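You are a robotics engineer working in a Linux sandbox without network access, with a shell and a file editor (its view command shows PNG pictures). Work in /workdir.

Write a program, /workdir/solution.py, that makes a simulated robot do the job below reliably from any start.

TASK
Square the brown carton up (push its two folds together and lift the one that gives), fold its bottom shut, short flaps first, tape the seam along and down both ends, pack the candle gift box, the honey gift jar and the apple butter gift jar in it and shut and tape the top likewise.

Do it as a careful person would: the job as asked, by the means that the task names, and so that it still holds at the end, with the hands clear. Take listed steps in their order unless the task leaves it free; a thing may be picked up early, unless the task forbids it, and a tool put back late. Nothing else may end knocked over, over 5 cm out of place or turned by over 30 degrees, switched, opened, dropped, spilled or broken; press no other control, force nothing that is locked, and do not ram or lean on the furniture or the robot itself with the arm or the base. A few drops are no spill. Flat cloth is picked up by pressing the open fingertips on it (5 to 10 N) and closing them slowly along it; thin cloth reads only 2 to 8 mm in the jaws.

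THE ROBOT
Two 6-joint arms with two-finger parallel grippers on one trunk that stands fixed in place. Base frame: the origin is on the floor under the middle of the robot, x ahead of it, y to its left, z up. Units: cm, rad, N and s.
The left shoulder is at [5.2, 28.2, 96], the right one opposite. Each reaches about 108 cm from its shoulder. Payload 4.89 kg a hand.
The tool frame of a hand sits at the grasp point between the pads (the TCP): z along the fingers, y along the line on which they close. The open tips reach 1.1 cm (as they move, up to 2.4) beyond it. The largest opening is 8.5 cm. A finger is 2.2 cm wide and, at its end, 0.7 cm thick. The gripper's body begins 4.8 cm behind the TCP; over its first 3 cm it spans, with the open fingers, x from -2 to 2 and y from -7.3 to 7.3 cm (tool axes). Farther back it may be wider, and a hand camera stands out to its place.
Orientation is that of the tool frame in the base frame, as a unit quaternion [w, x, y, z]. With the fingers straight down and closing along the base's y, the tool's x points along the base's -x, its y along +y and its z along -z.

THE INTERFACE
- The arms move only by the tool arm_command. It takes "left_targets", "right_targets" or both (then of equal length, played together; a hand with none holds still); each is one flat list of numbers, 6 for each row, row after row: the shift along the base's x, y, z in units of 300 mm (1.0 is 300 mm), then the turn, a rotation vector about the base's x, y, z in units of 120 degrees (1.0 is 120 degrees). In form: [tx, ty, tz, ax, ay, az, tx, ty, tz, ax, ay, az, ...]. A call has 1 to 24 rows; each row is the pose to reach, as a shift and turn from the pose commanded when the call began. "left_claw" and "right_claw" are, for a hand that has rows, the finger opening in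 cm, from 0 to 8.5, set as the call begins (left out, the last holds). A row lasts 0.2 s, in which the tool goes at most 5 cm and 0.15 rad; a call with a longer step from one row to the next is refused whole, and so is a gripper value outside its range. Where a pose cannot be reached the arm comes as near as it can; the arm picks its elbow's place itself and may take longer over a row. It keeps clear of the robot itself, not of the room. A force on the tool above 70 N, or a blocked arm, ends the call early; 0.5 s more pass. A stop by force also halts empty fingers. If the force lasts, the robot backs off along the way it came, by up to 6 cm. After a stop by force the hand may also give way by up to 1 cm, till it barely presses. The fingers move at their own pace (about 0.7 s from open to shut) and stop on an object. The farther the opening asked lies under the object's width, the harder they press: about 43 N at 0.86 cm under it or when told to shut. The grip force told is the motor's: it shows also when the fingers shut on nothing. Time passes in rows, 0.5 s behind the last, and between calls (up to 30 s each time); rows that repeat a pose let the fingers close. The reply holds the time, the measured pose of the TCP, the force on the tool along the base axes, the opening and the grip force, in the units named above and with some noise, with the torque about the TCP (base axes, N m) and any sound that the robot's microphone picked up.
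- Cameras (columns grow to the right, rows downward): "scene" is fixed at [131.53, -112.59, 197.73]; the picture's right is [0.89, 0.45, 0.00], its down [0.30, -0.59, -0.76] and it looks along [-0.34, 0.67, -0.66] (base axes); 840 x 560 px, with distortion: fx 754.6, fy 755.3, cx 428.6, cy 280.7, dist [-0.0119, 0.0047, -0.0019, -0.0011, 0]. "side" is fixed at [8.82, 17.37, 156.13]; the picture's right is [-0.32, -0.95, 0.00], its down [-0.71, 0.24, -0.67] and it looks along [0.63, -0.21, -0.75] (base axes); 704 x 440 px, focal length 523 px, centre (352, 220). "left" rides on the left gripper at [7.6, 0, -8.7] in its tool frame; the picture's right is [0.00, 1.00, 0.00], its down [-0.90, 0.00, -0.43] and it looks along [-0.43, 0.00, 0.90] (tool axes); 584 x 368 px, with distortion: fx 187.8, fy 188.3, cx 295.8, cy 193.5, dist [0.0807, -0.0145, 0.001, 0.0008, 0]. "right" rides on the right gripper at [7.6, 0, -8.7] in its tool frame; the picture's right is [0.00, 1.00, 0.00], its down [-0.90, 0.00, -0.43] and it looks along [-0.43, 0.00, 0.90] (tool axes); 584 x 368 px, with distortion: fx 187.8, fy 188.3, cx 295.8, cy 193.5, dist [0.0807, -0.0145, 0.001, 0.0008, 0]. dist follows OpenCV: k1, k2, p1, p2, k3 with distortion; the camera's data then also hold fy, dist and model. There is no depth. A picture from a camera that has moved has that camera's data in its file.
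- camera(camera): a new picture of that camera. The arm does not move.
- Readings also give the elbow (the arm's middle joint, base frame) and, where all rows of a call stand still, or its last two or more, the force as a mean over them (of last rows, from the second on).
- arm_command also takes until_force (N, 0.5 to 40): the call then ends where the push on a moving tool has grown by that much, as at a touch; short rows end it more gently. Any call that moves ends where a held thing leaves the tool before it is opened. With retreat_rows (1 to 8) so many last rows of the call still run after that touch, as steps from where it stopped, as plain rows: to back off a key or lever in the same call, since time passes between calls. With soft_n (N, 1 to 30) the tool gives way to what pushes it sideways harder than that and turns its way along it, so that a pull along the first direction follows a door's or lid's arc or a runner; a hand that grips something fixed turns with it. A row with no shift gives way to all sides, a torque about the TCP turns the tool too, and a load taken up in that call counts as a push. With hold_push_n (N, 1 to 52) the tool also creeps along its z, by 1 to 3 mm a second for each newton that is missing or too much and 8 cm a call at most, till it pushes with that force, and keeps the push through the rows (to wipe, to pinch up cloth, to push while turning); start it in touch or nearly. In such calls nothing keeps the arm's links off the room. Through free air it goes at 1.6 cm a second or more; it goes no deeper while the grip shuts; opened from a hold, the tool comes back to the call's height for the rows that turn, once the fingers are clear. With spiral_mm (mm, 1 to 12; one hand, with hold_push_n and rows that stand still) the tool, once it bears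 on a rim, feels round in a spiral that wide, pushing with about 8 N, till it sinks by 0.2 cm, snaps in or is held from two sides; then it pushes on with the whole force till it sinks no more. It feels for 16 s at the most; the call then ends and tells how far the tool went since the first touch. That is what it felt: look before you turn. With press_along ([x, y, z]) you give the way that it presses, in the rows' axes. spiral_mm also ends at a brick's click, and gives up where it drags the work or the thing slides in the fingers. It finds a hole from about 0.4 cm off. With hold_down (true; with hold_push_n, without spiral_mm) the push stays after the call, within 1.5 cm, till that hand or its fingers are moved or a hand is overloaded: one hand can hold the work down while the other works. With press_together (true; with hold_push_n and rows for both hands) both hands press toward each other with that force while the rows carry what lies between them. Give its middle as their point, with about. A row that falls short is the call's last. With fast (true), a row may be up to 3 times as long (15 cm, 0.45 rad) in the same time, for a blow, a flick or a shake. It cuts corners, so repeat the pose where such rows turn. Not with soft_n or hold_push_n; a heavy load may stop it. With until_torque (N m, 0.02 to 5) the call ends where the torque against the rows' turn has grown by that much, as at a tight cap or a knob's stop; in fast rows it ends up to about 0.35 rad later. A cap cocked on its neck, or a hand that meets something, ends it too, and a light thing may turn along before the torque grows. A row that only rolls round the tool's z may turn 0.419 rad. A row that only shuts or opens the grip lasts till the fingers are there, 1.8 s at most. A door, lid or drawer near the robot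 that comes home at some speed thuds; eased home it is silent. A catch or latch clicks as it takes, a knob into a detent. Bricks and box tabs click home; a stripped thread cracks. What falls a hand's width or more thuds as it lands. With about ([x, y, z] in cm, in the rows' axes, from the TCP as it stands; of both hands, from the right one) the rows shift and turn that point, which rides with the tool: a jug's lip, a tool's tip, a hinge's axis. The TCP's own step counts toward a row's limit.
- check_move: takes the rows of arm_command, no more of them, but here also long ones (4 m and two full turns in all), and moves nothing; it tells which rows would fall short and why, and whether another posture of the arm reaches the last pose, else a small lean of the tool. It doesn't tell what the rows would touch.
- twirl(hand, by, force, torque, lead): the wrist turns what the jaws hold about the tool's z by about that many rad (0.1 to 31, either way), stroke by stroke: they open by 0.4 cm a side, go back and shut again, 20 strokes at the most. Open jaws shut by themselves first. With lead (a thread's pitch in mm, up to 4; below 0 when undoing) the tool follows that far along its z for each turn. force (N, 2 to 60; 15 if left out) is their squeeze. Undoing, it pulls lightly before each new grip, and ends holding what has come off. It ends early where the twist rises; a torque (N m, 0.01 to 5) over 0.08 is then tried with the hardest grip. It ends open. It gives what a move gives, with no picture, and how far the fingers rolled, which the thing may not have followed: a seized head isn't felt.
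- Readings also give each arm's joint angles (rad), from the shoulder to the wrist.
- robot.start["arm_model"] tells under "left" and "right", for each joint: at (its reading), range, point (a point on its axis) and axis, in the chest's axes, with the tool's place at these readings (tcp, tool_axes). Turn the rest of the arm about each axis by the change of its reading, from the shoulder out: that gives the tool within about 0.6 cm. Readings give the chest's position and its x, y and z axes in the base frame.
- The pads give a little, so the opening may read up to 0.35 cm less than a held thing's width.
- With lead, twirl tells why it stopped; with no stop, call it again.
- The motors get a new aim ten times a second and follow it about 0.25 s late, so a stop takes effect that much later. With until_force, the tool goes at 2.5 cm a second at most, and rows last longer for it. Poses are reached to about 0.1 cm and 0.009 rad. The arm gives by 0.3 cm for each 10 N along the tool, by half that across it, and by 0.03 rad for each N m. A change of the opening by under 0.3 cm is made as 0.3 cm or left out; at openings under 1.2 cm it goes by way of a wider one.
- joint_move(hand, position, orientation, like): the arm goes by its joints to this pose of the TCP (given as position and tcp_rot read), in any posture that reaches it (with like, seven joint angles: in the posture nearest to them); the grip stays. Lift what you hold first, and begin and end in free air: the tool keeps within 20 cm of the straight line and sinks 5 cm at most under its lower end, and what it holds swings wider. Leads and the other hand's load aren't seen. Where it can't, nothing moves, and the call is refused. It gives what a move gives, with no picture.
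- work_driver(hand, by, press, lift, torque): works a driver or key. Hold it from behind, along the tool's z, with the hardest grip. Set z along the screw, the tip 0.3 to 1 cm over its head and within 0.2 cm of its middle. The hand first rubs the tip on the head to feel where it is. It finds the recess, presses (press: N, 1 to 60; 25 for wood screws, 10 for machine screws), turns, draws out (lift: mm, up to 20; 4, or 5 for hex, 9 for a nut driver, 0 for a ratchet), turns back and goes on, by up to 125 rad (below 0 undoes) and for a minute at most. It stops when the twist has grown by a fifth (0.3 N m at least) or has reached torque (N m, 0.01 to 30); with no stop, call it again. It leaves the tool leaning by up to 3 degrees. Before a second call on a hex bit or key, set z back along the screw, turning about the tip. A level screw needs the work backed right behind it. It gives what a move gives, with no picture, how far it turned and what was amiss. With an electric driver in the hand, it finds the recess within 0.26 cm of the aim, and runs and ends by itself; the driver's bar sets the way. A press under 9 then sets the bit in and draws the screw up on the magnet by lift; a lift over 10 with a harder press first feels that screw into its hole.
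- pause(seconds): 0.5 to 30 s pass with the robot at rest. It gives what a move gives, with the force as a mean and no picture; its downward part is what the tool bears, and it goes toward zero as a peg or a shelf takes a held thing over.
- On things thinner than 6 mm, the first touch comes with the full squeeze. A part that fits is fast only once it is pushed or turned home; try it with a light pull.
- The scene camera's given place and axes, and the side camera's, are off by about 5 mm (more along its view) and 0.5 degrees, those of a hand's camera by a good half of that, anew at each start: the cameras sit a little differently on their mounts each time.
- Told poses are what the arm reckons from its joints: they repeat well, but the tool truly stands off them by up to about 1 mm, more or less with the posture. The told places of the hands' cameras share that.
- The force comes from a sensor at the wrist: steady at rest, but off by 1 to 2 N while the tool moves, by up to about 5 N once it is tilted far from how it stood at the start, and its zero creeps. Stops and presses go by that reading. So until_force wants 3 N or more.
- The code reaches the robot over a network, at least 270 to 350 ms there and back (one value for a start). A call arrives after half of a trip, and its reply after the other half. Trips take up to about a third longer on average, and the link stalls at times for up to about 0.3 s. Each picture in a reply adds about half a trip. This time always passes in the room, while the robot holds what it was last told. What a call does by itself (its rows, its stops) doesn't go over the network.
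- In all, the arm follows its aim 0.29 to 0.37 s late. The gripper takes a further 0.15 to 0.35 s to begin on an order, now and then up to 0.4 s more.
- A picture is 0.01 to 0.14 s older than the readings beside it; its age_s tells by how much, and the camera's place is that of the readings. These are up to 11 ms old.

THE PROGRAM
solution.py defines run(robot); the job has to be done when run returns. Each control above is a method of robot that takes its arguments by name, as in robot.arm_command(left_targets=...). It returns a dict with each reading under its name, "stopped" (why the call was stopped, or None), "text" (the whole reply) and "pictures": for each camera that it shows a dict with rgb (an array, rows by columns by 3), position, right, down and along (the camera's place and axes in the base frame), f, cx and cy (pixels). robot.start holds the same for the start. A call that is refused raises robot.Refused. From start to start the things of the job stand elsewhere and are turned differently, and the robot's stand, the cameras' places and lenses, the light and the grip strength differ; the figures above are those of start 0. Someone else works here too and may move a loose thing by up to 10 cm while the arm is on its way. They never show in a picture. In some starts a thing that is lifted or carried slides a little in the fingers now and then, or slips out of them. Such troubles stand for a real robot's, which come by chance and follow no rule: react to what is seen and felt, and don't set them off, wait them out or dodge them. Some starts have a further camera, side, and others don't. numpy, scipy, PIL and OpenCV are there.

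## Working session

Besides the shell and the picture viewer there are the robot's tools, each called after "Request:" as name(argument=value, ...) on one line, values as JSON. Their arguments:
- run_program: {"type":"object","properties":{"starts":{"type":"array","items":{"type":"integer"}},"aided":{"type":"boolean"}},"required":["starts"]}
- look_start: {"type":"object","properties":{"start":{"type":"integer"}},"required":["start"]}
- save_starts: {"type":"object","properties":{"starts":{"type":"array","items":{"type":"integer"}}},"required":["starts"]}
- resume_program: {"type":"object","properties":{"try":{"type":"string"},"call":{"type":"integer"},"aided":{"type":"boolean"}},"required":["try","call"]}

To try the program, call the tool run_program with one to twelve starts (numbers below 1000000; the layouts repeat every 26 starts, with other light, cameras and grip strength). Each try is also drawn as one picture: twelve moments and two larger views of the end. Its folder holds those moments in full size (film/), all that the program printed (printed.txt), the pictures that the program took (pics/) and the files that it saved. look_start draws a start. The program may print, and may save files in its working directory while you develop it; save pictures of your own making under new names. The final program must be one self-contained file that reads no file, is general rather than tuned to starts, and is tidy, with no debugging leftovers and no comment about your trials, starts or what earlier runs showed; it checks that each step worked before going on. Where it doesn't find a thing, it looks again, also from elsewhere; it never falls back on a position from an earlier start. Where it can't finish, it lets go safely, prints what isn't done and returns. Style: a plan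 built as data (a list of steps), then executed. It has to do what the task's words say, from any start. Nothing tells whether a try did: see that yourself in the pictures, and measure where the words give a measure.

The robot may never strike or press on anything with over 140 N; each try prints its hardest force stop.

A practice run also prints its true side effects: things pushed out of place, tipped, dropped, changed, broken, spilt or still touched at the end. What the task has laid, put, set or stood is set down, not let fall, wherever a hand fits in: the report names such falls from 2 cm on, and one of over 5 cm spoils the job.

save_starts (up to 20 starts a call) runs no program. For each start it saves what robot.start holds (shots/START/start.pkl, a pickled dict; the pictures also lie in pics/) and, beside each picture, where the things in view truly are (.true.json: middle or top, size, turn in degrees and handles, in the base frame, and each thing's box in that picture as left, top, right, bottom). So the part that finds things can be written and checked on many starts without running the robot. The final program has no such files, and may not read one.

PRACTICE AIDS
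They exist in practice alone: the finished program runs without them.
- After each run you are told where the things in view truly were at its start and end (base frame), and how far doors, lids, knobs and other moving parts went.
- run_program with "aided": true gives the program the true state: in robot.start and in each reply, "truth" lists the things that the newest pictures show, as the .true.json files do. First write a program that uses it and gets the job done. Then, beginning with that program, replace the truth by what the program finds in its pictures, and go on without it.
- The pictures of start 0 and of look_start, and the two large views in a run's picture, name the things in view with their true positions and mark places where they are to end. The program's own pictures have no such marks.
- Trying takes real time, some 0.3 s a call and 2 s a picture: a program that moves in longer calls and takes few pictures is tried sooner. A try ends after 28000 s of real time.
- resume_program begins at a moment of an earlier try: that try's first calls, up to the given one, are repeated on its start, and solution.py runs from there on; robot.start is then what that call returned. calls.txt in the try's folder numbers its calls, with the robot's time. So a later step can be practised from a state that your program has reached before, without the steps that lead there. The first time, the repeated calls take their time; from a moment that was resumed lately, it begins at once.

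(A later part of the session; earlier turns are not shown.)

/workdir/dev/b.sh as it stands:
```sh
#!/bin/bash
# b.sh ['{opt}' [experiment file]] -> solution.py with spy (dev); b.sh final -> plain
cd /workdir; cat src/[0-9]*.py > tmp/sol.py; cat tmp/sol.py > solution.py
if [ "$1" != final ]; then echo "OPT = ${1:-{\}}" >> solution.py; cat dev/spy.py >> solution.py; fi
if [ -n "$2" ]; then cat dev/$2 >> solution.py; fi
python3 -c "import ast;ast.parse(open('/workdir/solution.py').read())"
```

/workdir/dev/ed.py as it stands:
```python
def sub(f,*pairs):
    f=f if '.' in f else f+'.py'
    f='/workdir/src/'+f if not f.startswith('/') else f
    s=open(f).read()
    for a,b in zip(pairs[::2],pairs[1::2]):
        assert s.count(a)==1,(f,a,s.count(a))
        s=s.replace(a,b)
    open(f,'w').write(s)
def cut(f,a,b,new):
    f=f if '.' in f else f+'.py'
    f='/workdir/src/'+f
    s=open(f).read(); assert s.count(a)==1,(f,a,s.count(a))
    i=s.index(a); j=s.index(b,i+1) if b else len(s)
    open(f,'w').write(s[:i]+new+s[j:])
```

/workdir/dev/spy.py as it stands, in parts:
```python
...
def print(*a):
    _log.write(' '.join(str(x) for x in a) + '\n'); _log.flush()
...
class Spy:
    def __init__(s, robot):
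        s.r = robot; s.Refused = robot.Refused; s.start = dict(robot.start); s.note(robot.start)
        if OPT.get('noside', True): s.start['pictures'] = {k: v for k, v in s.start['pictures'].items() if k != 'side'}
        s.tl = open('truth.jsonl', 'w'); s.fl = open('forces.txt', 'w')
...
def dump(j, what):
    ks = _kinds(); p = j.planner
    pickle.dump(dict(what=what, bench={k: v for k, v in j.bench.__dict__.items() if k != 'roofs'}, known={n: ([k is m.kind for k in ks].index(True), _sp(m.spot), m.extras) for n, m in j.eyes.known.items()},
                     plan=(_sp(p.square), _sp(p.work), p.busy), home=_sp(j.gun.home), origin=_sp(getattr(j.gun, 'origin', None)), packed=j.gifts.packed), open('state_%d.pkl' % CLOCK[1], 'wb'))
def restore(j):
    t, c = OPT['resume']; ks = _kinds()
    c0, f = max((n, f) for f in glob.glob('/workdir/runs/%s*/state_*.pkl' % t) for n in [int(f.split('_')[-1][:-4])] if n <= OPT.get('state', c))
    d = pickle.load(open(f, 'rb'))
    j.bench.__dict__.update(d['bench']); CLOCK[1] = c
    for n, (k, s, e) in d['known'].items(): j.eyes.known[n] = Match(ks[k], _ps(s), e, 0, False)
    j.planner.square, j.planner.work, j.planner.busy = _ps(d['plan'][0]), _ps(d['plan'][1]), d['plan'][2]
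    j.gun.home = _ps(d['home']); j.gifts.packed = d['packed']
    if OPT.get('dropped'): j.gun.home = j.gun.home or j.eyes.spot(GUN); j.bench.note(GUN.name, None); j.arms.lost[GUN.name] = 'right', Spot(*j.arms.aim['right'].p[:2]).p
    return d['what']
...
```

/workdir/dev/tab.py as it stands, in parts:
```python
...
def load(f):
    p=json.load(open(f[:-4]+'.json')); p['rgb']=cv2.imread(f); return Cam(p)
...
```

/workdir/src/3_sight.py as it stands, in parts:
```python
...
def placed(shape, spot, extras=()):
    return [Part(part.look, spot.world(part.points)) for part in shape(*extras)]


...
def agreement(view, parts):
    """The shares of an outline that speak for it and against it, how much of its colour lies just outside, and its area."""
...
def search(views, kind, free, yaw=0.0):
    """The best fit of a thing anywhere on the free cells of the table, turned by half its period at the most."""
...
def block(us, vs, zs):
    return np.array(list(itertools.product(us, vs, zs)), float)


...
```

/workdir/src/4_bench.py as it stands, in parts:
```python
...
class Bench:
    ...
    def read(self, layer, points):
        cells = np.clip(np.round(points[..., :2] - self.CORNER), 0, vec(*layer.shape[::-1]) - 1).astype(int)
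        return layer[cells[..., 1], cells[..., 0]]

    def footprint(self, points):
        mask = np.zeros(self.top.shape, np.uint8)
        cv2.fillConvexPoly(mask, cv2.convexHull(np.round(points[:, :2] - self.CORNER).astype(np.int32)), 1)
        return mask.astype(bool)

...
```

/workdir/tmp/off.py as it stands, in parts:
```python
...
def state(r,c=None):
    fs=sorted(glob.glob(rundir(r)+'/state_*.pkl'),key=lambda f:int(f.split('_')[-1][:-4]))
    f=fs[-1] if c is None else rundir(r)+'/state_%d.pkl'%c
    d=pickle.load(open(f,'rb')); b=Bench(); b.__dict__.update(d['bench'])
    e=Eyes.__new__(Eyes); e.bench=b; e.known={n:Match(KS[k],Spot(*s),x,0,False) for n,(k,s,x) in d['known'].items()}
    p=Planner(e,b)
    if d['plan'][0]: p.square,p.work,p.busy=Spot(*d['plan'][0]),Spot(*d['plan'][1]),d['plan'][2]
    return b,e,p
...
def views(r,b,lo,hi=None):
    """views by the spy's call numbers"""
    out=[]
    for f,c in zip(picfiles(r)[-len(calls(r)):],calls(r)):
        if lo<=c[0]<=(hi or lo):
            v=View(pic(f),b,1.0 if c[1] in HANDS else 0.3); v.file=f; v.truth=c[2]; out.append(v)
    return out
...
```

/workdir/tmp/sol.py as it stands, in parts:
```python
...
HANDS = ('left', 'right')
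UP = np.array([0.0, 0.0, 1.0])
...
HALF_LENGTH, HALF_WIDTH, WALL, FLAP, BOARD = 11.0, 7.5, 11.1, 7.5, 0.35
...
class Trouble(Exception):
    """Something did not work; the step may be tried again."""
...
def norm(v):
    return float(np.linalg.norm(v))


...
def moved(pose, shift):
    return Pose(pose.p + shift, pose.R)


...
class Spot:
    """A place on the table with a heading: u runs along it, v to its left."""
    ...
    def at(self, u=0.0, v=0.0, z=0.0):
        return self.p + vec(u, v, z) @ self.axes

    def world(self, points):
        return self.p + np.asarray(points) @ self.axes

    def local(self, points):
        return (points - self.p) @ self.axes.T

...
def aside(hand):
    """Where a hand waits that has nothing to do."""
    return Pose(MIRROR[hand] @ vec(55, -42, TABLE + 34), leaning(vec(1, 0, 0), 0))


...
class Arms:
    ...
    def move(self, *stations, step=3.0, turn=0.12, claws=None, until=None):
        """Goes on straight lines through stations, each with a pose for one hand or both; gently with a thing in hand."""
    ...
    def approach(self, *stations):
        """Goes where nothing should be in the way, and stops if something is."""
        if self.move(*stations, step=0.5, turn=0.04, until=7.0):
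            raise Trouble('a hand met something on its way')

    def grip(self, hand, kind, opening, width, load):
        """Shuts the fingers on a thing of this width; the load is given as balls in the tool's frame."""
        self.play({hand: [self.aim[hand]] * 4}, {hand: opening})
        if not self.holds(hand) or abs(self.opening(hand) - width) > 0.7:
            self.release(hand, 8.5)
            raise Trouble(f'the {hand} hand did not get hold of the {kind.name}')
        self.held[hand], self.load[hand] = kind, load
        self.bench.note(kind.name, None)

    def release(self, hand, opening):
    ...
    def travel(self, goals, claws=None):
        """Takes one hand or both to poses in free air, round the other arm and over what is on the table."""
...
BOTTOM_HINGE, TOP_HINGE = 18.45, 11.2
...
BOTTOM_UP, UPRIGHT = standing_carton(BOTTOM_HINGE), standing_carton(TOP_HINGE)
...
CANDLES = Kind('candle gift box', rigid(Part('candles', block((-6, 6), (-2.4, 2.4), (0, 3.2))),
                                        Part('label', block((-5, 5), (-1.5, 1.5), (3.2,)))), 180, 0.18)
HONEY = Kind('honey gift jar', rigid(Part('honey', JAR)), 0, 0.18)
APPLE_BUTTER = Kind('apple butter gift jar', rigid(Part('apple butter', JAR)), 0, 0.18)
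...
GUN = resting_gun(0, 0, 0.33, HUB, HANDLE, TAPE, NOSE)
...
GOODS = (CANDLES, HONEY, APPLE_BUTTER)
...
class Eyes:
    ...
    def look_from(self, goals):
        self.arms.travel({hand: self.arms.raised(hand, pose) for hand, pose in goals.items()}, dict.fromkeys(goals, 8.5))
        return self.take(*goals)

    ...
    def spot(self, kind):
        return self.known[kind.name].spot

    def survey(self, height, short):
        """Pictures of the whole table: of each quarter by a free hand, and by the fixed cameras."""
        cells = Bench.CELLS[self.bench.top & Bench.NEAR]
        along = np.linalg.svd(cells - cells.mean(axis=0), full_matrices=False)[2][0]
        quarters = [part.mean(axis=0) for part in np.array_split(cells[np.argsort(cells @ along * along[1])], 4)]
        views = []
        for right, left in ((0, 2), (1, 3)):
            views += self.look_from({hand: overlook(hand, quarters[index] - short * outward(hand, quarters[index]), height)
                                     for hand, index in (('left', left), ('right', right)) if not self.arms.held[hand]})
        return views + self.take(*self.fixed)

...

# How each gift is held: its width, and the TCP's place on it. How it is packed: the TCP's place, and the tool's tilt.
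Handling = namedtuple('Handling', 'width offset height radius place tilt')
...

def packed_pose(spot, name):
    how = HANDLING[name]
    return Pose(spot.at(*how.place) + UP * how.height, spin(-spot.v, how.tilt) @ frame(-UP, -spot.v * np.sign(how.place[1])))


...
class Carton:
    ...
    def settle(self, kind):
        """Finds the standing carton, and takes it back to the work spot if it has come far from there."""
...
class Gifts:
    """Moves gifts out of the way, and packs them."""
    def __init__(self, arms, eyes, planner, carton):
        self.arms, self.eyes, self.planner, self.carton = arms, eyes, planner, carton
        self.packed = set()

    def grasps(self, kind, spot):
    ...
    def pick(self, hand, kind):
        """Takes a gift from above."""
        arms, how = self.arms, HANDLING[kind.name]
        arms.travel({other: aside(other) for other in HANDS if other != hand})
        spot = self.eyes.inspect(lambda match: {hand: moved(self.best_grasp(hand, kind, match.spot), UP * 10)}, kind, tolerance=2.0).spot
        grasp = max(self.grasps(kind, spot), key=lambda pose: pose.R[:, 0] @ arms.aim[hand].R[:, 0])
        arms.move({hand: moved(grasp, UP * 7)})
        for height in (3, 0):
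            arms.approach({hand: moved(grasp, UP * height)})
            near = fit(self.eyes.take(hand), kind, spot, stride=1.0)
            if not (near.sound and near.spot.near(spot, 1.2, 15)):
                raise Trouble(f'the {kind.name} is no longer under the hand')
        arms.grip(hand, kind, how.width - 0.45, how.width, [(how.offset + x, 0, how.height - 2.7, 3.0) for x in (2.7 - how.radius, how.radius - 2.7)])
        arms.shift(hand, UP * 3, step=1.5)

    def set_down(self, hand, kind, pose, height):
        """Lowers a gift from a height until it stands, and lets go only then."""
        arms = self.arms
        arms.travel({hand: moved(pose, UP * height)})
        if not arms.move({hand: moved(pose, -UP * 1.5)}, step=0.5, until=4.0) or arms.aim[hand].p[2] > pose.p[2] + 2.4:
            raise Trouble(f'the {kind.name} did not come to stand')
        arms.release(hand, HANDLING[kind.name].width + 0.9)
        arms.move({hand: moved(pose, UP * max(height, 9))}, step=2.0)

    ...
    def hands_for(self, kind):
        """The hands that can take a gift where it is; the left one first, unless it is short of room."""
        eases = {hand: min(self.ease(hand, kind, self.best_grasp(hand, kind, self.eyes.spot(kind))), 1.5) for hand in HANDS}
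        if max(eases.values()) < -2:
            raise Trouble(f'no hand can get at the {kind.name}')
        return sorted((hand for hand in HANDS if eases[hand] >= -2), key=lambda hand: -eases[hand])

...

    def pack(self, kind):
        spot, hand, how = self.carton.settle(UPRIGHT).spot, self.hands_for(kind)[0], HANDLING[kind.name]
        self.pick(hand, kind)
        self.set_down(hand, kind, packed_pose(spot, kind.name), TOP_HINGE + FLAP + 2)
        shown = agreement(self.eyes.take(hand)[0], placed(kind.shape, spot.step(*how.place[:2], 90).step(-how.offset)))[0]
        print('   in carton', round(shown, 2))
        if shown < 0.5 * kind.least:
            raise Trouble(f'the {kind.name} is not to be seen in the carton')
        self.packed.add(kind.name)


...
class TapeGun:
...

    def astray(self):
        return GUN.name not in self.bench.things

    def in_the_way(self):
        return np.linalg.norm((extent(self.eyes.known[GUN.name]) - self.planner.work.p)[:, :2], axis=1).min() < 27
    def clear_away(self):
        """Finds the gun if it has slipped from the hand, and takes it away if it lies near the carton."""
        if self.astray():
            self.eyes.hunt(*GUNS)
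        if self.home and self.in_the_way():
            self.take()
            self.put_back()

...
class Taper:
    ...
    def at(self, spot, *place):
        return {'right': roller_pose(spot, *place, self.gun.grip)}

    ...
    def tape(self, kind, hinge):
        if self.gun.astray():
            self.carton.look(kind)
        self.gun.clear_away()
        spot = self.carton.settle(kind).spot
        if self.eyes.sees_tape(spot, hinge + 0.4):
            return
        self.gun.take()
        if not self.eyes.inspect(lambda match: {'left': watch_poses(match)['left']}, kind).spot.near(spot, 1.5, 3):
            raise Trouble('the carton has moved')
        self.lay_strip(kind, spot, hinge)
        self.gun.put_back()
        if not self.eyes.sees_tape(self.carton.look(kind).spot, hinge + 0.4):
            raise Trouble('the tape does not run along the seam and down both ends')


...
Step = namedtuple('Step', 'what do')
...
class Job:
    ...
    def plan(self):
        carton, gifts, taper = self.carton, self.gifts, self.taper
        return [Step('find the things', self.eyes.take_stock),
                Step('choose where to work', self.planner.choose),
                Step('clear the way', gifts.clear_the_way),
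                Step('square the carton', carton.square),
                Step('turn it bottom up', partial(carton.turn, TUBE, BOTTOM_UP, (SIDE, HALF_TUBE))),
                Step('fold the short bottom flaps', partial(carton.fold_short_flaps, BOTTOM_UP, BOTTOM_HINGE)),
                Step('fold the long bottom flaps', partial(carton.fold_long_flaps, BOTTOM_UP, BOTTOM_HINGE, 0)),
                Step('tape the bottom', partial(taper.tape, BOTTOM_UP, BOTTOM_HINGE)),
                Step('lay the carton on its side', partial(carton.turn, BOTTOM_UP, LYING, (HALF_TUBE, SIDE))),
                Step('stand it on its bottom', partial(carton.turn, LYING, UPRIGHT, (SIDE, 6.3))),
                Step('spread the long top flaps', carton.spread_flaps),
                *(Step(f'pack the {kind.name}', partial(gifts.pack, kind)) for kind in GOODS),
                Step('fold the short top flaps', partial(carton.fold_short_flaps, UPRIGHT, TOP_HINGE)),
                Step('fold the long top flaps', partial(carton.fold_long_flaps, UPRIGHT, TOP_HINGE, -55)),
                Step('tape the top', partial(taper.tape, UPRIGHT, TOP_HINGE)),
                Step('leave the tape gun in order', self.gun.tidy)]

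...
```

View /workdir/tmp/a.png

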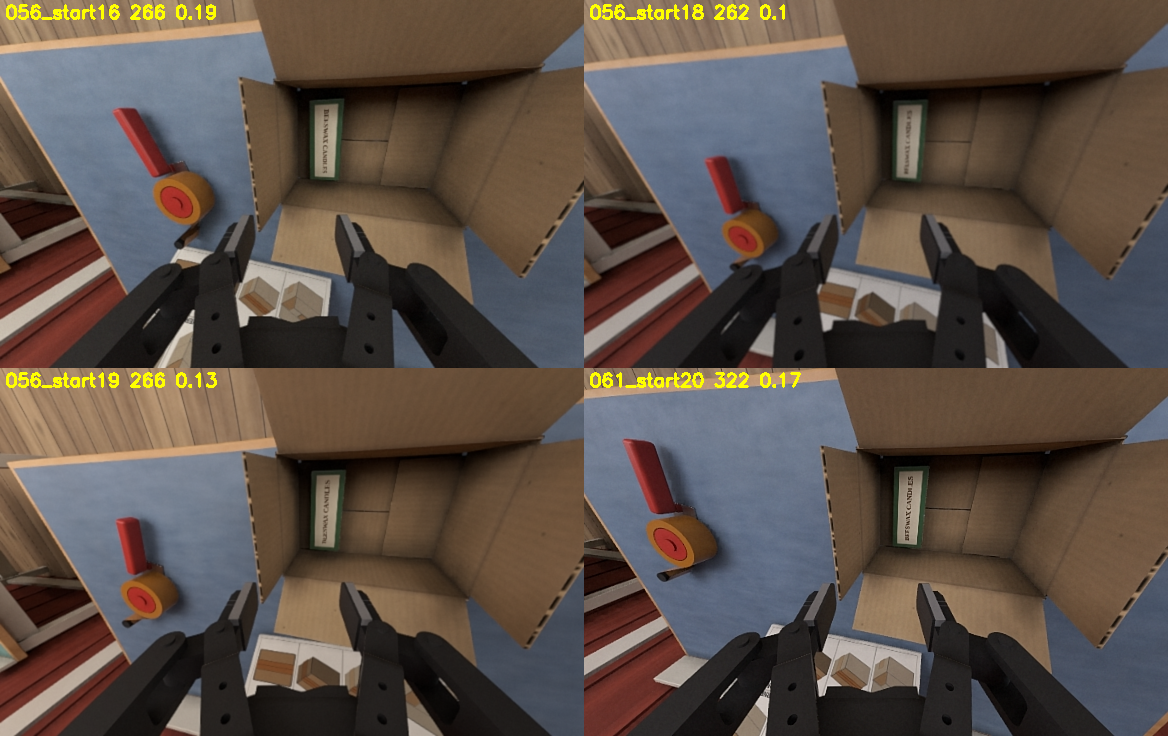

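```bash
cd /workdir/tmp; cat > t23.py <<'E'
from off import *
import re
for d in sorted(glob.glob('/workdir/runs/061*')+glob.glob('/workdir/runs/056*')):
    r=os.path.basename(d); L=open(d+'/log.txt').read().split('\n'); out=[]
    b,e,p=state(r)
    for i,l in enumerate(L):
        m=re.match(r'   see \d+ upright (\S+) (\S+) (\S+)',l)
        if m: spot=Spot(*map(float,m.groups()))
        if 'in carton' in l:
            c=int(L[i+1].split('call ')[1].split()[0]); v=views(r,b,c)
            free=b.footprint(spot.world(block((-9.5,9.5),(-6,6),(0,))))
            s=''
            for k in GOODS:
                m=search(v,k,free,spot.yaw+90); a=agreement(v[0],placed(k.shape,m.spot))
                s+=' %s%.2f/%.2f'%('' if m.sound else '!',a[0],a[2])+(' (%.1f,%.1f)'%tuple(spot.local(m.spot.p)[:2]) if a[0]>0.08 else '')
            out.append(s)
    if out: print(r[9:],' |'.join(out))
E
python3 t23.py
```

```text
16  0.28/0.00 (6.0,0.0) !0.16/0.04 (-6.1,-7.5) !0.00/0.00 | 0.27/0.00 (5.9,0.1) 0.90/0.00 (-0.5,3.8) !0.00/0.00 | 0.33/0.00 (5.8,-0.3) 0.97/0.01 (-0.6,3.5) 0.87/0.03 (-0.6,-3.8)
17  0.29/0.00 (6.0,0.2) !0.10/0.03 (-7.9,-7.7) !0.00/0.00 | 0.26/0.00 (6.0,0.3) 0.91/0.00 (-0.7,3.7) !0.00/0.00 | 0.34/0.00 (5.9,-0.4) 0.98/0.02 (-0.8,3.0) 0.87/0.02 (-0.8,-3.7)
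18  !0.16/0.00 (6.1,0.2) !0.13/0.03 (-5.3,-7.7) !0.00/0.00 | !0.15/0.00 (6.2,0.3) 0.94/0.00 (-0.5,3.5) !0.00/0.00 | 0.27/0.00 (5.8,0.1) 0.98/0.02 (-0.8,3.6) 0.88/0.04 (-0.8,-3.5)
19  0.19/0.00 (5.9,0.2) !0.00/0.00 !0.00/0.00 | 0.21/0.00 (6.0,0.3) 0.92/0.00 (-0.6,3.7) !0.00/0.00 | 0.24/0.00 (6.3,0.2) 0.97/0.01 (-0.4,3.8) 0.87/0.04 (-0.5,-3.6)
22  0.46/0.00 (5.7,0.1) !0.19/0.06 (-6.3,-8.1) !0.00/0.00 | 0.42/0.00 (5.8,0.3) 0.95/0.01 (-0.7,3.6) !0.00/0.00 | 0.42/0.00 (6.1,0.1) 0.99/0.05 (-0.5,3.2) 0.91/0.03 (-0.6,-3.8)
23  0.34/0.00 (6.0,0.1) !0.11/0.03 (-4.9,-7.1) !0.00/0.00 | 0.19/0.00 (6.0,-0.0) 0.94/0.00 (-0.6,3.6) !0.00/0.00 | 0.34/0.00 (6.1,-0.3) 0.99/0.04 (-0.5,3.4) 0.90/0.04 (-0.6,-3.6)
10  0.34/0.00 (5.6,0.1) !0.14/0.03 (-7.3,-7.2) !0.00/0.00 | 0.30/0.00 (5.6,0.1) 0.92/0.00 (-0.8,3.7) !0.00/0.00 | 0.37/0.00 (6.2,-0.4) 0.99/0.03 (-0.2,3.2) 0.90/0.03 (-0.4,-3.8)
11  0.31/0.00 (6.0,0.2) !0.12/0.03 (-6.2,-7.4) !0.00/0.00 | 0.31/0.00 (6.0,0.3) 0.90/0.00 (-0.4,3.6) !0.00/0.00 | 0.40/0.00 (5.7,0.0) 0.96/0.02 (-0.7,3.6) 0.87/0.03 (-0.8,-3.5)
20  0.26/0.00 (6.0,0.2) !0.14/0.03 (-6.1,-7.3) !0.00/0.00 | !0.17/0.00 (6.0,0.2) 0.88/0.00 (-0.4,3.5) !0.00/0.00 | 0.33/0.00 (5.5,-0.2) 0.96/0.00 (-0.7,3.4) 0.85/0.03 (-1.0,-3.7)
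21  0.29/0.00 (5.8,0.3) !0.14/0.04 (-7.2,-8.2) !0.00/0.00 | 0.34/0.00 (5.8,0.2) 0.88/0.00 (-0.7,3.6) !0.00/0.00 | 0.37/0.00 (5.9,0.1) 0.98/0.00 (-0.6,3.5) 0.88/0.02 (-0.6,-3.7)
24  0.45/0.00 (6.2,0.3) !0.13/0.03 (-5.3,-7.3) !0.00/0.00 | 0.40/0.00 (6.3,0.1) 0.91/0.00 (-0.1,3.7) !0.00/0.00 | 0.45/0.00 (5.6,0.5) 0.98/0.01 (-0.7,3.8) 0.90/0.05 (-1.0,-3.6)
7  0.45/0.00 (6.0,-0.1) !0.00/0.00 !0.00/0.00 | 0.43/0.00 (6.7,0.2) 0.98/0.00 (-0.3,3.3) !0.00/0.00 | 0.44/0.02 (6.2,0.9) 1.00/0.01 (-0.7,3.9) 0.93/0.04 (-0.8,-3.5)
8  0.36/0.00 (5.5,0.0) !0.18/0.05 (-8.8,-8.0) !0.00/0.00 | 0.35/0.00 (5.6,0.2) 0.87/0.00 (-1.0,3.6) !0.00/0.00 | 0.36/0.00 (6.2,0.2) 0.97/0.00 (-0.3,3.8) 0.87/0.02 (-0.2,-3.5)
```

```bash
cd /workdir/dev; python3 - <<'E'
from ed import *
cut('6_poses','# How each gift is held:','def packed_pose','''# How each gift is held: its width, the TCP's place on it, its radius. How it is packed: the TCP's place in the carton,
# the tool's tilt, and the least share of it that shows its colour there.
Handling = namedtuple('Handling', 'width offset height radius place tilt shown')
HANDLING = {CANDLES.name: Handling(4.8, 2.0, 3.2, 6.5, (5.2, 2.0, 1.3), 14, 0.06),
            HONEY.name: Handling(5.35, 0.0, 5.3, 2.7, (-0.6, 3.3, 0.4), 0, 0.45),
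            APPLE_BUTTER.name: Handling(5.35, 0.0, 5.3, 2.7, (-0.6, -3.3, 0.4), 0, 0.45)}
OVER_FLAPS = TOP_HINGE + FLAP + 2


''')
cut('8a_gifts','    def pack(self, kind):',None,'''    def look_inside(self, hand, kind, spot):
        """How far a gift in the carton lies from its place there; None if it is not in the carton."""
        how = HANDLING[kind.name]
        views = self.eyes.look_from({hand: moved(packed_pose(spot, kind.name), UP * OVER_FLAPS)})
        floor = self.eyes.bench.footprint(spot.world(block((-9.5, 9.5), (-6, 6), (0,))))
        match = search(views, kind._replace(least=how.shown), floor, spot.yaw + 90)
        return match.spot.p - spot.at(how.place[0], how.place[1] - how.offset) if match.sound else None

    def reseat(self, hand, kind, spot, off):
        """Lifts a gift that has slipped into the carton near its place, and sets it down properly."""
        arms, how, pose = self.arms, HANDLING[kind.name], packed_pose(spot, kind.name)
        arms.move({hand: moved(pose, off + UP * 9)}, claws={hand: how.width + 1.6})
        arms.approach({hand: moved(pose, off - UP * 0.3)})
        arms.grip(hand, kind, how.width - 0.45, how.width, ())
        arms.move({hand: moved(pose, off + UP * 4)}, {hand: moved(pose, UP * 4)})
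        self.lower(hand, kind, pose, OVER_FLAPS)

    def pack(self, kind):
        spot, hand = self.carton.settle(UPRIGHT).spot, self.hands_for(kind)[0]
        off = self.look_inside(hand, kind, spot) if self.eyes.astray(kind) else None
        if off is None:
            self.pick(hand, kind)
            self.set_down(hand, kind, packed_pose(spot, kind.name), OVER_FLAPS)
        elif self.arms.lost.pop(kind.name, None) and norm(off) < 2.5:
            self.reseat(hand, kind, spot, off)
        if self.look_inside(hand, kind, spot) is None:
            raise Trouble(f'the {kind.name} is not to be seen in the carton')


''')
sub('8a_gifts','        self.packed = set()\n','',
'''    def set_down(self, hand, kind, pose, height):
        """Lowers a gift from a height until it stands, and lets go only then."""
        arms = self.arms
        arms.travel({hand: moved(pose, UP * height)})
''','''    def set_down(self, hand, kind, pose, height):
        self.arms.travel({hand: moved(pose, UP * height)})
        self.lower(hand, kind, pose, height)

    def lower(self, hand, kind, pose, height):
        """Lowers a gift until it stands, lets go only then, and rises again."""
        arms = self.arms
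''',
'''        arms.travel({other: aside(other) for other in HANDS if other != hand})
''','''        arms.travel({other: aside(other) for other in HANDS if other != hand})
''')
sub('5_eyes','''    def survey(self''','''    def astray(self, kind):
        """Whether a thing has been in a hand since it was last seen on the table."""
        return kind.name not in self.bench.things

    def survey(self''')
sub('8b_gun','''    def astray(self):
        return GUN.name not in self.bench.things

''','','if self.astray():','if self.eyes.astray(GUN):','if self.gun.astray():','if self.eyes.astray(GUN):')
sub('2_arms','''        self.held[hand], self.load[hand] = kind, load
''','''        self.held[hand], self.load[hand] = kind, load
        self.lost.pop(kind.name, None)
''')
sub('9_plan',"""self.gun.tidy)]""","""self.gun.tidy),
                Step('take the hands away', partial(self.arms.travel, {hand: aside(hand) for hand in HANDS}))]""")
sub('/workdir/dev/spy.py',', packed=j.gifts.packed','',"; j.gifts.packed = d['packed']",'',"OPT.get('noside', True)","OPT.get('noside', False)")
sub('/workdir/dev/x2.py','gun.astray()','job.eyes.astray(GUN)')
E
cat >> spy.py <<'E'
_inside = Gifts.look_inside
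def inside(s, *a):
    off = _inside(s, *a); print('   in carton', CLOCK[1], off if off is None else (s.planner.work.axes @ off).round(1)); return off
Gifts.look_inside = inside
E
cat > s.sh <<'E'
#!/bin/bash
/workdir/dev/lg.sh $1 '^[^ =]|!!|force|seek|do |hold.*False' | grep -v "seek 10 " | grep -v "seek.*True" | cut -c1-${2:-130} | sed -e 's/The carton is packed and taped./OK/; s/the apple butter gift jar/AB/g; s/the honey gift jar/HO/g; s/the candle gift box/CA/g; s/has slipped from the/slip/; s/is no longer under the hand/moved/' | awk '/^##/{printf "\n%s ",$2; next}{printf "| %s ",$0}' | sed -e 's/  */ /g'; echo
E
cd ..; dev/b.sh; python3 -m pyflakes tmp/sol.py 2>&1 | head; sed -n '/def pick/,/arms.shift/p' src/8a_gifts.py | head -8
```

```text
python3.13: No module named pyflakes
    def pick(self, hand, kind):
        """Takes a gift from above."""
        arms, how = self.arms, HANDLING[kind.name]
        arms.travel({other: aside(other) for other in HANDS if other != hand})
        spot = self.eyes.inspect(lambda match: {hand: moved(self.best_grasp(hand, kind, match.spot), UP * 10)}, kind, tolerance=2.0).spot
        grasp = max(self.grasps(kind, spot), key=lambda pose: pose.R[:, 0] @ arms.aim[hand].R[:, 0])
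        arms.move({hand: moved(grasp, UP * 7)})
        for height in (3, 0):
```

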